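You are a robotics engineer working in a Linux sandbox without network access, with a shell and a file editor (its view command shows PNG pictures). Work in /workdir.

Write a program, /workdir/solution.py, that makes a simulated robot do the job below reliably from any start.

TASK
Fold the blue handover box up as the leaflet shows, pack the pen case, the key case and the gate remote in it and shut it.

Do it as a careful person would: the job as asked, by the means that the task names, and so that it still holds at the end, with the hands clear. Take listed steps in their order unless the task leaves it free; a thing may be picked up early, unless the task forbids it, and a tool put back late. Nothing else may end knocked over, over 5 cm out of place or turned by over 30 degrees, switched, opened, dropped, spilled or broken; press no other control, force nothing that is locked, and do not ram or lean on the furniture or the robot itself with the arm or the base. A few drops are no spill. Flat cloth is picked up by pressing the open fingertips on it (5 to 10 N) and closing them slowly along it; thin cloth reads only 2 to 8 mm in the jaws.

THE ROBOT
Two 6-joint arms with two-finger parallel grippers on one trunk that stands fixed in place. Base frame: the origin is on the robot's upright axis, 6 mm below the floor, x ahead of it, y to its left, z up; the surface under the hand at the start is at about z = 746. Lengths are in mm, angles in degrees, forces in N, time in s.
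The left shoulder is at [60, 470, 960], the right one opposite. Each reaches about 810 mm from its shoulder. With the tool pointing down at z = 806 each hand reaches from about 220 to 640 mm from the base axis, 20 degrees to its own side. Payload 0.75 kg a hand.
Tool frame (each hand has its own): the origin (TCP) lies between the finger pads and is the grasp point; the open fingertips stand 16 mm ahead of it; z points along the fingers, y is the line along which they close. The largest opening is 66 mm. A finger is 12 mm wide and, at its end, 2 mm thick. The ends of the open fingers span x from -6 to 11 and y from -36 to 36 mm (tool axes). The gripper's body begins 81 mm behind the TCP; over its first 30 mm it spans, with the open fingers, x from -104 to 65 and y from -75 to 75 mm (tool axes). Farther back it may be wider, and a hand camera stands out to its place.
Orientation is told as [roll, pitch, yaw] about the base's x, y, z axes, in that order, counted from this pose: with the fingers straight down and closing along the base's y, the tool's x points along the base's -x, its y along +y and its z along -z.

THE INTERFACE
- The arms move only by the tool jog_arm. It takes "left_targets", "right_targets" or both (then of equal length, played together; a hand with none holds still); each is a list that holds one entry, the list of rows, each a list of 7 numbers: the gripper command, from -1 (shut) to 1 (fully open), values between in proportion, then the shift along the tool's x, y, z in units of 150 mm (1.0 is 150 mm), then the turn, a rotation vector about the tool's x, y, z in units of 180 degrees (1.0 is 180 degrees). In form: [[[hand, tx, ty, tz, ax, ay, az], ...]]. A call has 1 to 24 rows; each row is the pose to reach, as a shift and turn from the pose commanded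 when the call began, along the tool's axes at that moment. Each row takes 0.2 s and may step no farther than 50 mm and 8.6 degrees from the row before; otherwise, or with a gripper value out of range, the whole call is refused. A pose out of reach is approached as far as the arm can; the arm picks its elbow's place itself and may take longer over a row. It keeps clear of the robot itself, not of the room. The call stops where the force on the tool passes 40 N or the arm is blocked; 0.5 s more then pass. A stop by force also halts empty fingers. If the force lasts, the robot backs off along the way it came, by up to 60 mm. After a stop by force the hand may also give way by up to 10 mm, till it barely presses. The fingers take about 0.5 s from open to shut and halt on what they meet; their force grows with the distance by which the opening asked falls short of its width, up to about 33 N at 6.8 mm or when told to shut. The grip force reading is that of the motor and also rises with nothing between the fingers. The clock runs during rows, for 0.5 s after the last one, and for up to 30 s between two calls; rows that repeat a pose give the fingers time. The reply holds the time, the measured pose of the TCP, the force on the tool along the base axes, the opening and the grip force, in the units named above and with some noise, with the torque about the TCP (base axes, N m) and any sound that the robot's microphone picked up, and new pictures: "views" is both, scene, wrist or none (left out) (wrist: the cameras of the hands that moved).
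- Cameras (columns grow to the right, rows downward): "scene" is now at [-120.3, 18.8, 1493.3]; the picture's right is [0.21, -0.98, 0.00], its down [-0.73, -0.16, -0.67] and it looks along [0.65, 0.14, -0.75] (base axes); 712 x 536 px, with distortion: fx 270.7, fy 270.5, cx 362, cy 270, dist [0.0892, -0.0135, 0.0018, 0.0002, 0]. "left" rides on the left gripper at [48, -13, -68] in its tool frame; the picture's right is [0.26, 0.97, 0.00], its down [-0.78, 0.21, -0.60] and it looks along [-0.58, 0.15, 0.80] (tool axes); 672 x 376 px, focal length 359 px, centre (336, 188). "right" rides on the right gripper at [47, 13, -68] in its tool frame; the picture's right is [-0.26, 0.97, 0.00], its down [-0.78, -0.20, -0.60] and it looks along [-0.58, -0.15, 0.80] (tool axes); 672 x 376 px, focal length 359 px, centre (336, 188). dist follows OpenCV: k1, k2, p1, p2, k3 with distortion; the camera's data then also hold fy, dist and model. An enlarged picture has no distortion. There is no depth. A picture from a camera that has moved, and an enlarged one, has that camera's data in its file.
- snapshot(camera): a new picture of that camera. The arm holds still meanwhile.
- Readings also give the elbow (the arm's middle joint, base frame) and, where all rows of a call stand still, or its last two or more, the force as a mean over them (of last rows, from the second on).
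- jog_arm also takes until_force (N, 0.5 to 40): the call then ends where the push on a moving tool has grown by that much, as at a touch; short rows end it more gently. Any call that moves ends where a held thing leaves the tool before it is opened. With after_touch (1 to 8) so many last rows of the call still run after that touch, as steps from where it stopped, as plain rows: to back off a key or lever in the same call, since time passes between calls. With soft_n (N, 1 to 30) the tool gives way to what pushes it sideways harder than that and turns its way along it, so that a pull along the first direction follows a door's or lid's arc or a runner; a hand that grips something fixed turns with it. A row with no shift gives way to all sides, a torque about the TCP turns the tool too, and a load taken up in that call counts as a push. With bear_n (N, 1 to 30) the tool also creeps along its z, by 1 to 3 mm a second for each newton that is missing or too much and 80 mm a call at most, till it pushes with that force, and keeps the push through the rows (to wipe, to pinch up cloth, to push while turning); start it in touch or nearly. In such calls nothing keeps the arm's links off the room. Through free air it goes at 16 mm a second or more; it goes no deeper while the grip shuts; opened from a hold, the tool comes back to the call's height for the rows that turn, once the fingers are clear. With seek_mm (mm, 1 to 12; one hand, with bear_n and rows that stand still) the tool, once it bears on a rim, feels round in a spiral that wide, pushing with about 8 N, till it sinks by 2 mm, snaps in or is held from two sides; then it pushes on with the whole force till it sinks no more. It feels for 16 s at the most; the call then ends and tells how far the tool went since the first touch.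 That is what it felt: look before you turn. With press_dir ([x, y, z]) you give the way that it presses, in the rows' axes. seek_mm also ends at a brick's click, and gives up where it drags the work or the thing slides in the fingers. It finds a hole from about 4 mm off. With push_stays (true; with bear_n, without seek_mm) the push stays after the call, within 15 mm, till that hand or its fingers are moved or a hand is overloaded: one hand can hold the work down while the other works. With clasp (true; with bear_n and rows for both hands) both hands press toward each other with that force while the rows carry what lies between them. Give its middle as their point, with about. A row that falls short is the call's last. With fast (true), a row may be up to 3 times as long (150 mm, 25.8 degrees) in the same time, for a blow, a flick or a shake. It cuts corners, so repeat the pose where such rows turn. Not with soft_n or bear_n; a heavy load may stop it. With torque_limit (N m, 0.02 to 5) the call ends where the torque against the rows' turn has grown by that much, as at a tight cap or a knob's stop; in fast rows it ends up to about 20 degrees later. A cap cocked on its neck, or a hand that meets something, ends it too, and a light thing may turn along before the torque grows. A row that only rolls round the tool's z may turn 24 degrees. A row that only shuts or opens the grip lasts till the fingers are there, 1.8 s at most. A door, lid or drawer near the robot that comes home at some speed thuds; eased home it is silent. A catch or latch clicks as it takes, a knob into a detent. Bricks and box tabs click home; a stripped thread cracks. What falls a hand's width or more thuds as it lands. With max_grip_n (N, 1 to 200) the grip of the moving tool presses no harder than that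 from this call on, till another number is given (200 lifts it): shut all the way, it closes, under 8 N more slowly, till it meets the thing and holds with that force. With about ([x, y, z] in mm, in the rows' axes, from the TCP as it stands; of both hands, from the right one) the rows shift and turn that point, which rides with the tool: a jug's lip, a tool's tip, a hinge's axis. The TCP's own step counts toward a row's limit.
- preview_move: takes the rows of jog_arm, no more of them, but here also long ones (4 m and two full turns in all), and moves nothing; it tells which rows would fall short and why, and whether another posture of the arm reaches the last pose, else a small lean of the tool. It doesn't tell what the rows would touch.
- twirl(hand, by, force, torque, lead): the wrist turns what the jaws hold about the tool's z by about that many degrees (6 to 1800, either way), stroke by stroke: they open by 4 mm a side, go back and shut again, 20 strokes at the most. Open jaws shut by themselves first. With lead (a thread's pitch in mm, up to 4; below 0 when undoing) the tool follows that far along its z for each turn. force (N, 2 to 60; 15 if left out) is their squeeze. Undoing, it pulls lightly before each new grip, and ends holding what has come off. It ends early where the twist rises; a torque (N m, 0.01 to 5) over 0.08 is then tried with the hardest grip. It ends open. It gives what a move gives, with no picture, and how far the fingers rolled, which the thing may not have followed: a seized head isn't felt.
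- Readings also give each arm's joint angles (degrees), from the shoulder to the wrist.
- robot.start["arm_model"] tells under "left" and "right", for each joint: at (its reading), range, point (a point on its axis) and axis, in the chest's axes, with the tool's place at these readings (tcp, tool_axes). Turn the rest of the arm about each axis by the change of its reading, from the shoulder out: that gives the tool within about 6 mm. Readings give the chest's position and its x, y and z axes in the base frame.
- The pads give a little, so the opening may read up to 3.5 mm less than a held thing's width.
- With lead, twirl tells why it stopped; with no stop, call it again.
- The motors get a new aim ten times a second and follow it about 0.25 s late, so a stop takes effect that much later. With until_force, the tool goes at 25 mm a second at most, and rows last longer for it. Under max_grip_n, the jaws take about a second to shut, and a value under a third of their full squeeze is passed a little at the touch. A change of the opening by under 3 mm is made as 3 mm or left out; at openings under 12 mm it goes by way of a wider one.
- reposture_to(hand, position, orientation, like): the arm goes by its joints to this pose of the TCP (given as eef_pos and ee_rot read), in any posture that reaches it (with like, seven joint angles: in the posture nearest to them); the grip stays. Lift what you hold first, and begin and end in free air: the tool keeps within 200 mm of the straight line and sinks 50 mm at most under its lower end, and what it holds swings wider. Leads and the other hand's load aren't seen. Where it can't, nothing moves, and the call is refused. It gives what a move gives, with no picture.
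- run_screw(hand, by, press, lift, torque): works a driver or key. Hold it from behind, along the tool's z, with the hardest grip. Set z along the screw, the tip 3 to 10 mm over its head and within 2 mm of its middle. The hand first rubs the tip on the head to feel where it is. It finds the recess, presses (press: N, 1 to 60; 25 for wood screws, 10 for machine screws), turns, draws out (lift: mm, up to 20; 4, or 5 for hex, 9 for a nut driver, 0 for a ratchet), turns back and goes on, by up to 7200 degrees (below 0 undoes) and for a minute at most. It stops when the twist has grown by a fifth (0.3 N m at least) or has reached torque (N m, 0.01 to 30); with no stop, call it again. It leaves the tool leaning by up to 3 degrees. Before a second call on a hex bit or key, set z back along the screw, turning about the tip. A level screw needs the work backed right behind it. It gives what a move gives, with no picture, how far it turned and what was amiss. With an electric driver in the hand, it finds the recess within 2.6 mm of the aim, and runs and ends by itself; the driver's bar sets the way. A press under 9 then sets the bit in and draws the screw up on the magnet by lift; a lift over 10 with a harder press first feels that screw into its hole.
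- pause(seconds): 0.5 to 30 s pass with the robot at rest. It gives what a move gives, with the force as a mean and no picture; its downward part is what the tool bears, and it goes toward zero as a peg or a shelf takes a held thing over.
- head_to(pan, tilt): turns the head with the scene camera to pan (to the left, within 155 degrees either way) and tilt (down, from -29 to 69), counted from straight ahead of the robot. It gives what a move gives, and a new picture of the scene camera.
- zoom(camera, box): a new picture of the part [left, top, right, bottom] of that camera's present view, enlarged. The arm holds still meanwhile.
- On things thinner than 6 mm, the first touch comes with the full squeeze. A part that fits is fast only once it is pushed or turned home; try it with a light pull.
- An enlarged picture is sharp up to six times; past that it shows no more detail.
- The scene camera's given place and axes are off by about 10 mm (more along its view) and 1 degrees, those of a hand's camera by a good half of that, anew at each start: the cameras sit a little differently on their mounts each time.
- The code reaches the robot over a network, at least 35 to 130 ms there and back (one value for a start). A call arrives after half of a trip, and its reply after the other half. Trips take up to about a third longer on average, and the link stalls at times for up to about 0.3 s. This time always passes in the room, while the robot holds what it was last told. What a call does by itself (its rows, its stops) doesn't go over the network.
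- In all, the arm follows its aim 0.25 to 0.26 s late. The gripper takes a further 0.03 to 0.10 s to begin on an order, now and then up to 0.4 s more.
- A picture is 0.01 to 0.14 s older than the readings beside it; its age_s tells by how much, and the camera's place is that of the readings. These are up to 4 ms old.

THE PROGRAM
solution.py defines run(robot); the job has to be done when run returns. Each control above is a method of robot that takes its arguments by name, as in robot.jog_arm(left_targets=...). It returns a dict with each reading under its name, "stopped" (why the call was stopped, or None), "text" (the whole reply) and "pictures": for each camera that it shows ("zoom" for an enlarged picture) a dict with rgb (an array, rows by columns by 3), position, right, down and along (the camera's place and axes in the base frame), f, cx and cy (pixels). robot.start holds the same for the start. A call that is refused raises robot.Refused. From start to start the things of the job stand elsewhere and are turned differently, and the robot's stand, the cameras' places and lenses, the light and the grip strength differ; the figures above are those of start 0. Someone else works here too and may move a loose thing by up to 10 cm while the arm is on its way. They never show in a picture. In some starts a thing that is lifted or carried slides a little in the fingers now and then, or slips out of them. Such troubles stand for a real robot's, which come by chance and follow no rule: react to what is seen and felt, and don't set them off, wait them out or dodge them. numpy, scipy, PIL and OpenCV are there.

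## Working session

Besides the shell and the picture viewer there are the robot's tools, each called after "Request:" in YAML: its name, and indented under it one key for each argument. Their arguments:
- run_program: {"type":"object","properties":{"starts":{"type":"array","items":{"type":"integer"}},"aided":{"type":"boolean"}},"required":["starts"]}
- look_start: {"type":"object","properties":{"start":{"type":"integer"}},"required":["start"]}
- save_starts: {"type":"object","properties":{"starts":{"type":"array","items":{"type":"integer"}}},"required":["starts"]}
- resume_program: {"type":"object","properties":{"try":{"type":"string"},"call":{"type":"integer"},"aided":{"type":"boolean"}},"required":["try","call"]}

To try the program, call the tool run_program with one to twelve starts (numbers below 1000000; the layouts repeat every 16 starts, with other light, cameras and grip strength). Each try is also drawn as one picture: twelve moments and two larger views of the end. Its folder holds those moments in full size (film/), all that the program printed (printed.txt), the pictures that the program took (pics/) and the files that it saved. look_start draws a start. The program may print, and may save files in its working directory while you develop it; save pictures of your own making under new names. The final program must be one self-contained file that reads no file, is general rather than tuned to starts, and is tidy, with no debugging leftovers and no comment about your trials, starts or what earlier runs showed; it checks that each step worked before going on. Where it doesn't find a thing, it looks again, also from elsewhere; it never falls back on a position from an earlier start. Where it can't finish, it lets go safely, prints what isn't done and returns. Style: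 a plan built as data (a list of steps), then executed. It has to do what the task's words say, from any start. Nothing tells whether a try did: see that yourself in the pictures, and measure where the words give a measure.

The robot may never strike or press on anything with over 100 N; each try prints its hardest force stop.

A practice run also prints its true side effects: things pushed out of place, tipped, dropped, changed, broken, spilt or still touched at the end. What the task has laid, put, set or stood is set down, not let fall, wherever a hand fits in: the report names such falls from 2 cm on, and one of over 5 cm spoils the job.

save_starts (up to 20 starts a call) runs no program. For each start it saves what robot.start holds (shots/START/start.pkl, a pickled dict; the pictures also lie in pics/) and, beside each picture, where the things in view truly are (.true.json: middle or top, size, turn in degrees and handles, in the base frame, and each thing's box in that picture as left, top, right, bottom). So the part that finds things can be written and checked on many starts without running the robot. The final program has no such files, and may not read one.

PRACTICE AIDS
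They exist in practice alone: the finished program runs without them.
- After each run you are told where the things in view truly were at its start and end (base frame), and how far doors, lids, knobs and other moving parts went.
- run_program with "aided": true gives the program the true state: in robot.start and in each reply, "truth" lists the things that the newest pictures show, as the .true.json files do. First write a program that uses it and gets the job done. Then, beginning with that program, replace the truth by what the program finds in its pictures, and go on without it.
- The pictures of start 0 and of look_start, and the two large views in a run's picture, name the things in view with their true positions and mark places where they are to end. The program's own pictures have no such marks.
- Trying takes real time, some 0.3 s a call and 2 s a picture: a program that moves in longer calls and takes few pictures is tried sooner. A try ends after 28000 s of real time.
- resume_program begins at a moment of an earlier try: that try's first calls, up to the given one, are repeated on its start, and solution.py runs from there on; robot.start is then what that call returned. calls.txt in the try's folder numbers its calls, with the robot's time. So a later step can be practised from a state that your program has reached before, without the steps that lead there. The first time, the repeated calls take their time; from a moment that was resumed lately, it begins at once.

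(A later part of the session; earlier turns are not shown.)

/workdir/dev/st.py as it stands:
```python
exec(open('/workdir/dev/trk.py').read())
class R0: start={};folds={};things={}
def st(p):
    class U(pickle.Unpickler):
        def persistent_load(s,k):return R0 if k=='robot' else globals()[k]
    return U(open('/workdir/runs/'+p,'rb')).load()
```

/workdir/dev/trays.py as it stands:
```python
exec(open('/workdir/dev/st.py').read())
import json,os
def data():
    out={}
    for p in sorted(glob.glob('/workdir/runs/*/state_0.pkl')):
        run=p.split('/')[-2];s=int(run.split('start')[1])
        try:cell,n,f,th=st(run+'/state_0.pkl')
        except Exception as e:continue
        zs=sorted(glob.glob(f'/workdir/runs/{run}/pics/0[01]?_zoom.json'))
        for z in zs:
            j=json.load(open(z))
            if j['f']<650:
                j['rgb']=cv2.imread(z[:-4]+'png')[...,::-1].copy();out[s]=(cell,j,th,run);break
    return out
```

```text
truly, parts that move: blue handover box back wall turns from 90 (shut) to 0 (open) degrees: -0 at the start, -0.2 to 90.5 on the way, 87.7 at the end; blue handover box left side turns from 90 (shut) to 0 (open) degrees: 0 at the start, 0 to 143.7 on the way, 89.7 at the end; blue handover box right side turns from 90 (shut) to 0 (open) degrees: 0 at the start, 0 to 145.5 on the way, 90.1 at the end; blue handover box front wall turns from 90 (shut) to 0 (open) degrees: -0 at the start, -0.1 to 90.4 on the way, 89.5 at the end; blue handover box inner wall turns from 90 (shut) to 0 (open) degrees: -0 at the start, -0 to 103.5 on the way, 87 at the end; blue handover box left back ear turns from 90 (shut) to 0 (open) degrees: 0 at the start, -17 to 140.2 on the way, 89.5 at the end; blue handover box right back ear turns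 from 90 (shut) to 0 (open) degrees: 0 at the start, -21.7 to 149.3 on the way, 89.5 at the end; blue handover box left front ear turns from 90 (shut) to 0 (open) degrees: -0 at the start, -16.7 to 143.3 on the way, 89.6 at the end
While trying to raise the second side: the left arm was stopped
The box is folded, packed and shut.

start 106: the program ran to its end; ended at 1725 s after 739 calls; force stops 0; side effects: none; picture: runs/108_start106/film.png
truly, at the start (base frame, mm): blue handover box middle [404.0, 202.0, 740.0], turned 51.0 degrees; pen case middle [583.0, -99.0, 754.0], turned -70.0 degrees; blue handover box inside top [402.0, 203.0, 742.0], turned 51.0 degrees; key case middle [454.0, -114.0, 754.0], turned -67.0 degrees; gate remote middle [529.0, -137.0, 753.0], turned -79.0 degrees; blue handover box left side middle [328.0, 109.0, 740.0], turned to 0.0 degrees (shut 90.0, open 0.0); blue handover box left back ear middle [248.0, 175.0, 740.0], turned to 0.0 degrees (shut 90.0, open 0.0); blue handover box back wall middle [322.0, 268.0, 740.0], turned to -0.0 degrees (shut 90.0, open 0.0); blue handover box left front ear middle [410.0, 43.0, 740.0], turned to -0.0 degrees (shut 90.0, open 0.0); blue handover box front wall middle [485.0, 136.0, 740.0], turned to -0.0 degrees (shut 90.0, open 0.0); blue handover box wall top middle [508.0, 118.0, 740.0], turned to -0.0 degrees (shut 90.0, open 0.0); blue handover box left lid wing middle [174.0, 248.0, 740.0], turned to 0.0 degrees (shut 90.0, open 0.0); blue handover box lid middle [245.0, 330.0, 740.0], turned to -0.0 degrees (shut 90.0, open 0.0); blue handover box inner wall middle [530.0, 100.0, 740.0], turned to -0.0 degrees (shut 90.0, open 0.0); blue handover box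 right side middle [479.0, 295.0, 740.0], turned to -0.0 degrees (shut 90.0, open 0.0); handover goods tray middle [522.0, -118.0, 744.0], turned -72.0 degrees
truly, at the end (base frame, mm): blue handover box middle [423.0, 50.0, 740.0], turned 18.0 degrees; pen case middle [415.0, 75.0, 752.0], turned 18.0 degrees; gate remote middle [473.0, 41.0, 751.0], turned -162.0 degrees
truly, parts that move: blue handover box left side turns from 90 (shut) to 0 (open) degrees: 0 at the start, 0 to 145.5 on the way, 89.7 at the end; blue handover box left back ear turns from 90 (shut) to 0 (open) degrees: 0 at the start, -21.8 to 143.6 on the way, 89.5 at the end; blue handover box back wall turns from 90 (shut) to 0 (open) degrees: -0 at the start, -0.2 to 90.5 on the way, 87.7 at the end; blue handover box left front ear turns from 90 (shut) to 0 (open) degrees: -0 at the start, -21.5 to 134.6 on the way, 89.6 at the end; blue handover box front wall turns from 90 (shut) to 0 (open) degrees: -0 at the start, -0.1 to 90.5 on the way, 89.5 at the end; blue handover box wall top turns from 90 (shut) to 0 (open) degrees: -0 at the start, -0 to 97.1 on the way, 94.3 at the end; blue handover box left lid wing turns from 90 (shut) to 0 (open) degrees: 0 at the start, -0.9 to 159.4 on the way, 94.5 at the end; blue handover box lid turns from 90 (shut) to 0 (open) degrees: -0 at the start, -5.5 to 94.9 on the way, 94.9 at the end
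While trying to draw nearer and pack what lay too far off: the pen case is not in the hand
The box is folded, packed and shut.

start 107: the program ran to its end; ended at 1819 s after 814 calls; force stops 1, the hardest at 40 N; side effects: none; picture: runs/108_start107/film.png
truly, at the start (base frame, mm): blue handover box middle [479.0, 88.0, 751.0], turned 5.0 degrees; pen case middle [532.0, -244.0, 764.0], turned -76.0 degrees; blue handover box inside top [479.0, 89.0, 752.0], turned 5.0 degrees; key case middle [402.0, -246.0, 764.0], turned -73.0 degrees; gate remote middle [474.0, -277.0, 763.0], turned -85.0 degrees; blue handover box left side middle [360.0, 77.0, 751.0], turned to 0.0 degrees (shut 90.0, open 0.0); blue handover box left front ear middle [369.0, -27.0, 751.0], turned to -0.0 degrees (shut 90.0, open 0.0); blue handover box left back ear middle [351.0, 181.0, 751.0], turned to 0.0 degrees (shut 90.0, open 0.0); blue handover box front wall middle [488.0, -17.0, 751.0], turned to -0.0 degrees (shut 90.0, open 0.0); blue handover box wall top middle [491.0, -45.0, 751.0], turned to -0.0 degrees (shut 90.0, open 0.0); blue handover box back wall middle [470.0, 192.0, 751.0], turned to -0.0 degrees (shut 90.0, open 0.0); blue handover box inner wall middle [493.0, -74.0, 751.0], turned to -0.0 degrees (shut 90.0, open 0.0); handover goods tray middle [469.0, -257.0, 754.0], turned -78.0 degrees; blue handover box left lid wing middle [352.0, 285.0, 751.0], turned to 0.0 degrees (shut 90.0, open 0.0); blue handover box right side middle [598.0, 98.0, 751.0], turned to 0.0 degrees (shut 90.0, open 0.0); blue handover box lid middle [461.0, 291.0, 751.0], turned to 0.0 degrees (shut 90.0, open 0.0)
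truly, at the end (base frame, mm): blue handover box middle [436.0, 41.0, 751.0], turned 16.0 degrees; pen case middle [429.0, 70.0, 762.0], turned -165.0 degrees; blue handover box inside top [436.0, 42.0, 752.0], turned 16.0 degrees; key case middle [406.0, 5.0, 762.0], turned -165.0 degrees; handover goods tray middle [469.0, -257.0, 754.0], turned -78.0 degrees
truly, parts that move: blue handover box left side turns from 90 (shut) to 0 (open) degrees: 0 at the start, 0 to 143.9 on the way, 89.8 at the end; blue handover box left front ear turns from 90 (shut) to 0 (open) degrees: -0 at the start, -17.3 to 134 on the way, 89.6 at the end; blue handover box left back ear turns from 90 (shut) to 0 (open) degrees: 0 at the start, -17.6 to 146.1 on the way, 89.5 at the end; blue handover box front wall turns from 90 (shut) to 0 (open) degrees: -0 at the start, -0.1 to 90.3 on the way, 89.5 at the end; blue handover box wall top turns from 90 (shut) to 0 (open) degrees: -0 at the start, -0 to 96.5 on the way, 94.8 at the end; blue handover box back wall turns from 90 (shut) to 0 (open) degrees: -0 at the start, -4.5 to 90.5 on the way, 87.7 at the end; blue handover box inner wall turns from 90 (shut) to 0 (open) degrees: -0 at the start, -0 to 104.9 on the way, 84.4 at the end; blue handover box left lid wing turns from 90 (shut) to 0 (open) degrees: 0 at the start, -1.7 to 158.8 on the way, 92.4 at the end
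While trying to raise the second side: the left arm was stopped
The box is folded, packed and shut.

start 108: the program ran to its end; ended at 1951 s after 870 calls; force stops 2, the hardest at 48 N; side effects: none; picture: runs/108_start108/film.png
truly, at the start (base frame, mm): blue handover box middle [351.0, 93.0, 747.0], turned 25.0 degrees; pen case middle [484.0, -251.0, 761.0], turned 86.0 degrees; blue handover box inside top [350.0, 95.0, 749.0], turned 25.0 degrees; key case middle [609.0, -288.0, 761.0], turned 89.0 degrees; gate remote middle [550.0, -237.0, 760.0], turned 77.0 degrees; blue handover box front wall middle [395.0, -2.0, 747.0], turned to -0.0 degrees (shut 90.0, open 0.0); blue handover box left side middle [242.0, 44.0, 747.0], turned to -0.0 degrees (shut 90.0, open 0.0); blue handover box wall top middle [407.0, -28.0, 747.0], turned to -0.0 degrees (shut 90.0, open 0.0); blue handover box back wall middle [308.0, 189.0, 747.0], turned to -0.0 degrees (shut 90.0, open 0.0); blue handover box left front ear middle [286.0, -52.0, 747.0], turned to -0.0 degrees (shut 90.0, open 0.0); blue handover box right side middle [460.0, 143.0, 747.0], turned to -0.0 degrees (shut 90.0, open 0.0); blue handover box inner wall middle [418.0, -54.0, 747.0], turned to -0.0 degrees (shut 90.0, open 0.0); blue handover box right front ear middle [503.0, 47.0, 747.0], turned to -0.0 degrees (shut 90.0, open 0.0); blue handover box left back ear middle [199.0, 138.0, 747.0], turned to 0.0 degrees (shut 90.0, open 0.0); blue handover box right back ear middle [416.0, 238.0, 747.0], turned to 0.0 degrees (shut 90.0, open 0.0); handover goods tray middle [548.0, -257.0, 751.0], turned 84.0 degrees
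truly, at the end (base frame, mm): blue handover box middle [400.0, 5.0, 747.0], turned 25.0 degrees; pen case middle [388.0, 33.0, 759.0], turned 24.0 degrees; blue handover box inside top [399.0, 6.0, 749.0], turned 25.0 degrees; key case middle [376.0, -34.0, 759.0], turned 24.0 degrees; gate remote middle [449.0, -1.0, 758.0], turned 26.0 degrees
truly, parts that move: blue handover box front wall turns from 90 (shut) to 0 (open) degrees: -0 at the start, -0 to 91.1 on the way, 89.5 at the end; blue handover box left side turns from 90 (shut) to 0 (open) degrees: -0 at the start, -0 to 144.3 on the way, 89.8 at the end; blue handover box wall top turns from 90 (shut) to 0 (open) degrees: -0 at the start, -0 to 98.6 on the way, 94.9 at the end; blue handover box back wall turns from 90 (shut) to 0 (open) degrees: -0 at the start, -4 to 90.5 on the way, 87.7 at the end; blue handover box left front ear turns from 90 (shut) to 0 (open) degrees: -0 at the start, -18.1 to 144.6 on the way, 89.6 at the end; blue handover box right side turns from 90 (shut) to 0 (open) degrees: -0 at the start, -0 to 145.4 on the way, 89.8 at the end; blue handover box inner wall turns from 90 (shut) to 0 (open) degrees: -0 at the start, -0 to 102.6 on the way, 84.3 at the end; blue handover box right front ear turns from 90 (shut) to 0 (open) degrees: -0 at the start, -21.1 to 140.7 on the way, 89.6 at the end
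While trying to raise the first side: the left arm was stopped
While trying to roll the inner wall over into its slots: the right arm was stopped
The box is folded, packed and shut.

start 109: the program ran to its end; ended at 1748 s after 764 calls; force stops 0; side effects: none; picture: runs/108_start109/film.png
truly, at the start (base frame, mm): blue handover box middle [387.0, 195.0, 737.0], turned -12.0 degrees; pen case middle [330.0, -173.0, 750.0], turned 79.0 degrees; blue handover box inside top [387.0, 196.0, 738.0], turned -12.0 degrees; key case middle [450.0, -225.0, 750.0], turned 82.0 degrees; gate remote middle [397.0, -167.0, 749.0], turned 70.0 degrees; blue handover box wall top middle [360.0, 64.0, 737.0], turned to -0.0 degrees (shut 90.0, open 0.0); blue handover box front wall middle [365.0, 92.0, 737.0], turned to -0.0 degrees (shut 90.0, open 0.0); handover goods tray middle [393.0, -187.0, 740.0], turned 77.0 degrees; blue handover box inner wall middle [354.0, 36.0, 737.0], turned to -0.0 degrees (shut 90.0, open 0.0); blue handover box left front ear middle [248.0, 116.0, 737.0], turned to -0.0 degrees (shut 90.0, open 0.0); blue handover box right front ear middle [483.0, 68.0, 737.0], turned to -0.0 degrees (shut 90.0, open 0.0); blue handover box left side middle [269.0, 219.0, 737.0], turned to -0.0 degrees (shut 90.0, open 0.0); blue handover box right side middle [504.0, 170.0, 737.0], turned to 0.0 degrees (shut 90.0, open 0.0); blue handover box back wall middle [408.0, 297.0, 737.0], turned to -0.0 degrees (shut 90.0, open 0.0); blue handover box left back ear middle [291.0, 321.0, 737.0], turned to 0.0 degrees (shut 90.0, open 0.0); blue handover box right back ear middle [525.0, 273.0, 737.0], turned to 0.0 degrees (shut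 90.0, open 0.0)
truly, at the end (base frame, mm): blue handover box middle [420.0, 40.0, 737.0], turned 24.0 degrees; pen case middle [408.0, 67.0, 748.0], turned 24.0 degrees; blue handover box inside top [419.0, 42.0, 738.0], turned 24.0 degrees; key case middle [397.0, 2.0, 748.0], turned 24.0 degrees
truly, parts that move: blue handover box wall top turns from 90 (shut) to 0 (open) degrees: -0 at the start, -0 to 97.5 on the way, 94.2 at the end; blue handover box front wall turns from 90 (shut) to 0 (open) degrees: -0 at the start, -0.1 to 90.5 on the way, 89.5 at the end; blue handover box inner wall turns from 90 (shut) to 0 (open) degrees: -0 at the start, -0 to 105.1 on the way, 85 at the end; blue handover box left front ear turns from 90 (shut) to 0 (open) degrees: -0 at the start, -20.6 to 136.7 on the way, 89.6 at the end; blue handover box right front ear turns from 90 (shut) to 0 (open) degrees: -0 at the start, -19.1 to 143 on the way, 89.6 at the end; blue handover box left side turns from 90 (shut) to 0 (open) degrees: -0 at the start, -0 to 145.3 on the way, 89.7 at the end; blue handover box right side turns from 90 (shut) to 0 (open) degrees: 0 at the start, 0 to 144.6 on the way, 89.7 at the end; blue handover box back wall turns from 90 (shut) to 0 (open) degrees: -0 at the start, -0.3 to 90.5 on the way, 87.7 at the end
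The box is folded, packed and shut.

start 110: the program ran to its end; ended at 1913 s after 836 calls; force stops 0; side effects: none; picture: runs/108_start110/film.png
truly, at the start (base frame, mm): blue handover box middle [413.0, 20.0, 735.0], turned -37.0 degrees; pen case middle [399.0, -366.0, 749.0], turned -100.0 degrees; blue handover box inside top [414.0, 22.0, 737.0], turned -37.0 degrees; key case middle [278.0, -316.0, 749.0], turned -97.0 degrees; gate remote middle [332.0, -373.0, 748.0], turned -109.0 degrees; blue handover box left front ear middle [255.0, 8.0, 735.0], turned to -0.0 degrees (shut 90.0, open 0.0); blue handover box left side middle [317.0, 92.0, 735.0], turned to 0.0 degrees (shut 90.0, open 0.0); blue handover box front wall middle [350.0, -63.0, 735.0], turned to -0.0 degrees (shut 90.0, open 0.0); blue handover box wall top middle [333.0, -87.0, 735.0], turned to -0.0 degrees (shut 90.0, open 0.0); blue handover box inner wall middle [316.0, -109.0, 735.0], turned to 0.0 degrees (shut 90.0, open 0.0); blue handover box left back ear middle [380.0, 176.0, 735.0], turned to 0.0 degrees (shut 90.0, open 0.0); handover goods tray middle [336.0, -353.0, 739.0], turned -102.0 degrees; blue handover box back wall middle [476.0, 104.0, 735.0], turned to -0.0 degrees (shut 90.0, open 0.0); blue handover box right front ear middle [446.0, -135.0, 735.0], turned to -0.0 degrees (shut 90.0, open 0.0); blue handover box right side middle [509.0, -51.0, 735.0], turned to 0.0 degrees (shut 90.0, open 0.0); blue handover box right back ear middle [571.0, 32.0, 735.0], turned to 0.0 degrees (shut 90.0, open 0.0)
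truly, at the end (base frame, mm): blue handover box middle [467.0, 16.0, 735.0], turned 11.0 degrees; blue handover box inside top [467.0, 18.0, 737.0], turned 11.0 degrees; gate remote middle [515.0, 4.0, 746.0], turned -169.0 degrees; handover goods tray middle [336.0, -353.0, 739.0], turned -102.0 degrees
truly, parts that move: blue handover box left front ear turns from 90 (shut) to 0 (open) degrees: -0 at the start, -17.5 to 135 on the way, 89.6 at the end; blue handover box left side turns from 90 (shut) to 0 (open) degrees: 0 at the start, 0 to 144 on the way, 89.7 at the end; blue handover box front wall turns from 90 (shut) to 0 (open) degrees: -0 at the start, -3.9 to 90.4 on the way, 89.5 at the end; blue handover box wall top turns from 90 (shut) to 0 (open) degrees: -0 at the start, -0.1 to 96.2 on the way, 92.9 at the end; blue handover box inner wall turns from 90 (shut) to 0 (open) degrees: 0 at the start, 0 to 105.9 on the way, 86.3 at the end; blue handover box left back ear turns from 90 (shut) to 0 (open) degrees: 0 at the start, -17.7 to 141 on the way, 89.5 at the end; blue handover box back wall turns from 90 (shut) to 0 (open) degrees: -0 at the start, -1.5 to 90.5 on the way, 87.7 at the end; blue handover box right front ear turns from 90 (shut) to 0 (open) degrees: -0 at the start, -19.1 to 140.6 on the way, 89.6 at the end
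The box is folded, packed and shut.

start 111: the program ran to its end; ended at 377 s after 220 calls; force stops 1, the hardest at 40 N; side effects: none; picture: runs/108_start111/film.png
truly, at the start (base frame, mm): blue handover box middle [354.0, 232.0, 736.0], turned -18.0 degrees; pen case middle [461.0, -88.0, 750.0], turned -63.0 degrees; blue handover box inside top [355.0, 233.0, 738.0], turned -18.0 degrees; key case middle [335.0, -120.0, 750.0], turned -60.0 degrees; gate remote middle [412.0, -133.0, 749.0], turned -72.0 degrees; blue handover box right side middle [468.0, 195.0, 736.0], turned to 0.0 degrees (shut 90.0, open 0.0); blue handover box back wall middle [386.0, 331.0, 736.0], turned to -0.0 degrees (shut 90.0, open 0.0); blue handover box right back ear middle [500.0, 294.0, 736.0], turned to 0.0 degrees (shut 90.0, open 0.0); blue handover box front wall middle [322.0, 132.0, 736.0], turned to -0.0 degrees (shut 90.0, open 0.0); blue handover box right front ear middle [436.0, 95.0, 736.0], turned to -0.0 degrees (shut 90.0, open 0.0); blue handover box left side middle [240.0, 268.0, 736.0], turned to 0.0 degrees (shut 90.0, open 0.0); blue handover box wall top middle [314.0, 104.0, 736.0], turned to -0.0 degrees (shut 90.0, open 0.0); blue handover box lid middle [417.0, 426.0, 736.0], turned to 0.0 degrees (shut 90.0, open 0.0); blue handover box left back ear middle [272.0, 367.0, 736.0], turned to 0.0 degrees (shut 90.0, open 0.0); blue handover box right lid wing middle [522.0, 396.0, 736.0], turned to 0.0 degrees (shut 90.0, open 0.0); blue handover box inner wall middle [305.0, 77.0, 736.0], turned to -0.0 degrees (shut 90.0, open 0.0)
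truly, at the end (base frame, mm): blue handover box middle [234.0, 202.0, 737.0], turned -6.0 degrees; pen case middle [461.0, -88.0, 750.0], turned -63.0 degrees; blue handover box inside top [234.0, 204.0, 738.0], turned -6.0 degrees; key case middle [335.0, -120.0, 750.0], turned -60.0 degrees; gate remote middle [412.0, -133.0, 749.0], turned -72.0 degrees; blue handover box lid flap middle [264.0, 500.0, 736.0], turned to -0.0 degrees (shut 90.0, open 0.0); blue handover box lid middle [255.0, 405.0, 736.0], turned to 0.0 degrees (shut 90.0, open 0.0); blue handover box right lid wing middle [364.0, 398.0, 737.0], turned to 0.0 degrees (shut 90.0, open 0.0); blue handover box left lid wing middle [147.0, 420.0, 737.0], turned to 0.2 degrees (shut 90.0, open 0.0); blue handover box right back ear middle [345.0, 296.0, 761.0], turned to -0.9 degrees (shut 90.0, open 0.0); blue handover box back wall middle [245.0, 306.0, 737.0], turned to -0.0 degrees (shut 90.0, open 0.0); blue handover box left back ear middle [126.0, 318.0, 737.0], turned to 0.5 degrees (shut 90.0, open 0.0)
truly, parts that move: blue handover box right side turns from 90 (shut) to 0 (open) degrees: 0 at the start, 0 to 140.1 on the way, 76.7 at the end; blue handover box back wall turns from 90 (shut) to 0 (open) degrees: -0 at the start, -0 to 0.3 on the way, -0 at the end; blue handover box right back ear turns from 90 (shut) to 0 (open) degrees: 0 at the start, -5.6 to 0 on the way, -0.9 at the end; blue handover box front wall turns from 90 (shut) to 0 (open) degrees: -0 at the start, -0.1 to 0.2 on the way, 0 at the end; blue handover box right front ear turns from 90 (shut) to 0 (open) degrees: -0 at the start, -5.6 to -0 on the way, -1 at the end; blue handover box left side turns from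 90 (shut) to 0 (open) degrees: 0 at the start, 0 to 0.1 on the way, 0.1 at the end; blue handover box wall top turns from 90 (shut) to 0 (open) degrees: -0 at the start, -0 to -0 on the way, 0 at the end; blue handover box lid turns from 90 (shut) to 0 (open) degrees: 0 at the start, 0 to 0 on the way, 0 at the end
While trying to raise the first side: the left arm was stopped
While trying to crease the first side well: the left arm was stopped
While letting go: the left arm was stopped
While letting go: the left arm was stopped
While letting go: the left arm was stopped
While trying to crease the first side well: the left arm was stopped
While letting go: the left arm was stopped
While letting go: the left arm was stopped
While letting go: the left arm was stopped
While trying to crease the first side well: the left arm was stopped
While letting go: the left arm was stopped
While letting go: the left arm was stopped
While letting go: the left arm was stopped
While trying to crease the first side well: the left arm was stopped
While letting go: the left arm was stopped
While letting go: the left arm was stopped
While letting go: the left arm was stopped
While trying to crease the first side well: the left arm was stopped
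While letting go: the left arm was stopped
While letting go: the left arm was stopped
While letting go: the left arm was stopped
While trying to crease the first side well: the left arm was stopped
While letting go: the left arm was stopped
While letting go: the left arm was stopped
While letting go: the left arm was stopped
While trying to crease the first side well: the left arm was stopped
While letting go: the left arm was stopped
While letting go: the left arm was stopped
While letting go: the left arm was stopped
While trying to crease the first side well: the box does not look as it should
Not done: crease the first side well; raise the second side; crease the second side well; turn in the left back ear; turn in the left front ear; turn in the right front ear; turn in the right back ear; set the right side upright again; raise the front wall; crease the front wall's top; roll the inner wall over into its slots; square the left back ear; square the right back ear; raise the back wall; fold in the lid's left wing; crease the left wing well; fold in the lid's right wing; crease the right wing well; fold in the lid's flap; pack the pen case; pack the key case; pack the gate remote; draw nearer and pack what lay too far off; see that all three lie in the box; shut the lid

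start 114: the program ran to its end; ended at 1774 s after 780 calls; force stops 0; side effects: none; picture: runs/108_start114/film.png
truly, at the start (base frame, mm): blue handover box middle [410.0, 181.0, 747.0], turned 14.0 degrees; pen case middle [421.0, -165.0, 760.0], turned -94.0 degrees; blue handover box inside top [409.0, 182.0, 748.0], turned 14.0 degrees; key case middle [296.0, -127.0, 760.0], turned -91.0 degrees; gate remote middle [355.0, -178.0, 759.0], turned -103.0 degrees; handover goods tray middle [357.0, -159.0, 750.0], turned -96.0 degrees; blue handover box left side middle [293.0, 153.0, 747.0], turned to 0.0 degrees (shut 90.0, open 0.0); blue handover box left front ear middle [318.0, 51.0, 747.0], turned to -0.0 degrees (shut 90.0, open 0.0); blue handover box inner wall middle [448.0, 23.0, 747.0], turned to -0.0 degrees (shut 90.0, open 0.0); blue handover box left back ear middle [269.0, 254.0, 747.0], turned to 0.0 degrees (shut 90.0, open 0.0); blue handover box wall top middle [441.0, 51.0, 747.0], turned to -0.0 degrees (shut 90.0, open 0.0); blue handover box front wall middle [434.0, 79.0, 747.0], turned to -0.0 degrees (shut 90.0, open 0.0); blue handover box back wall middle [385.0, 283.0, 747.0], turned to -0.0 degrees (shut 90.0, open 0.0); blue handover box left lid wing middle [255.0, 357.0, 747.0], turned to 0.0 degrees (shut 90.0, open 0.0); blue handover box right side middle [526.0, 209.0, 747.0], turned to 0.0 degrees (shut 90.0, open 0.0); blue handover box lid middle [362.0, 379.0, 747.0], turned to 0.0 degrees (shut 90.0, open 0.0)
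truly, at the end (base frame, mm): blue handover box middle [432.0, 65.0, 747.0], turned 18.0 degrees; pen case middle [423.0, 94.0, 758.0], turned -162.0 degrees; key case middle [401.0, 30.0, 758.0], turned -162.0 degrees
truly, parts that move: blue handover box left side turns from 90 (shut) to 0 (open) degrees: 0 at the start, 0 to 144.2 on the way, 89.7 at the end; blue handover box left front ear turns from 90 (shut) to 0 (open) degrees: -0 at the start, -17.9 to 135.1 on the way, 89.6 at the end; blue handover box inner wall turns from 90 (shut) to 0 (open) degrees: -0 at the start, -0 to 106.5 on the way, 85.5 at the end; blue handover box left back ear turns from 90 (shut) to 0 (open) degrees: 0 at the start, -18.2 to 144.7 on the way, 89.5 at the end; blue handover box wall top turns from 90 (shut) to 0 (open) degrees: -0 at the start, -0 to 96.6 on the way, 93.7 at the end; blue handover box front wall turns from 90 (shut) to 0 (open) degrees: -0 at the start, -0.1 to 90.4 on the way, 89.5 at the end; blue handover box back wall turns from 90 (shut) to 0 (open) degrees: -0 at the start, -2.5 to 90.5 on the way, 87.9 at the end; blue handover box left lid wing turns from 90 (shut) to 0 (open) degrees: 0 at the start, -2.6 to 164.5 on the way, 95.4 at the end
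The box is folded, packed and shut.

start 115: the program ran to its end; ended at 1764 s after 777 calls; force stops 1, the hardest at 49 N; side effects: none; picture: runs/108_start115/film.png
truly, at the start (base frame, mm): blue handover box middle [310.0, 170.0, 733.0], turned 26.0 degrees; pen case middle [395.0, -180.0, 747.0], turned -88.0 degrees; blue handover box inside top [310.0, 172.0, 735.0], turned 26.0 degrees; key case middle [266.0, -156.0, 747.0], turned -85.0 degrees; gate remote middle [331.0, -201.0, 746.0], turned -97.0 degrees; handover goods tray middle [331.0, -181.0, 737.0], turned -90.0 degrees; blue handover box inner wall middle [382.0, 25.0, 733.0], turned to -0.0 degrees (shut 90.0, open 0.0); blue handover box left front ear middle [250.0, 23.0, 733.0], turned to -0.0 degrees (shut 90.0, open 0.0); blue handover box left side middle [203.0, 117.0, 733.0], turned to 0.0 degrees (shut 90.0, open 0.0); blue handover box front wall middle [357.0, 76.0, 733.0], turned to -0.0 degrees (shut 90.0, open 0.0); blue handover box wall top middle [370.0, 50.0, 733.0], turned to -0.0 degrees (shut 90.0, open 0.0); blue handover box back wall middle [264.0, 264.0, 733.0], turned to -0.0 degrees (shut 90.0, open 0.0); blue handover box right front ear middle [464.0, 129.0, 733.0], turned to -0.0 degrees (shut 90.0, open 0.0); blue handover box right side middle [417.0, 223.0, 733.0], turned to -0.0 degrees (shut 90.0, open 0.0); blue handover box right back ear middle [371.0, 317.0, 733.0], turned to 0.0 degrees (shut 90.0, open 0.0); blue handover box lid middle [219.0, 353.0, 733.0], turned to -0.0 degrees (shut 90.0, open 0.0)
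truly, at the end (base frame, mm): blue handover box middle [380.0, 70.0, 733.0], turned 18.0 degrees; pen case middle [377.0, 100.0, 745.0], turned -162.0 degrees; blue handover box inside top [380.0, 72.0, 735.0], turned 18.0 degrees; key case middle [354.0, 36.0, 745.0], turned -161.0 degrees; gate remote middle [432.0, 60.0, 744.0], turned -162.0 degrees
truly, parts that move: blue handover box inner wall turns from 90 (shut) to 0 (open) degrees: -0 at the start, -0 to 105.8 on the way, 88.5 at the end; blue handover box left front ear turns from 90 (shut) to 0 (open) degrees: -0 at the start, -20.4 to 134.5 on the way, 89.6 at the end; blue handover box left side turns from 90 (shut) to 0 (open) degrees: 0 at the start, 0 to 145.1 on the way, 89.7 at the end; blue handover box front wall turns from 90 (shut) to 0 (open) degrees: -0 at the start, -0.3 to 90.5 on the way, 89.4 at the end; blue handover box wall top turns from 90 (shut) to 0 (open) degrees: -0 at the start, -0 to 93.4 on the way, 90.7 at the end; blue handover box back wall turns from 90 (shut) to 0 (open) degrees: -0 at the start, -0.4 to 90.5 on the way, 87.7 at the end; blue handover box right front ear turns from 90 (shut) to 0 (open) degrees: -0 at the start, -22.1 to 143.3 on the way, 89.6 at the end; blue handover box right side turns from 90 (shut) to 0 (open) degrees: -0 at the start, -0 to 145.8 on the way, 89.7 at the end
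Looking again, since the flat blank is not in view
While trying to raise the second side: the left arm was stopped
The box is folded, packed and shut.
```

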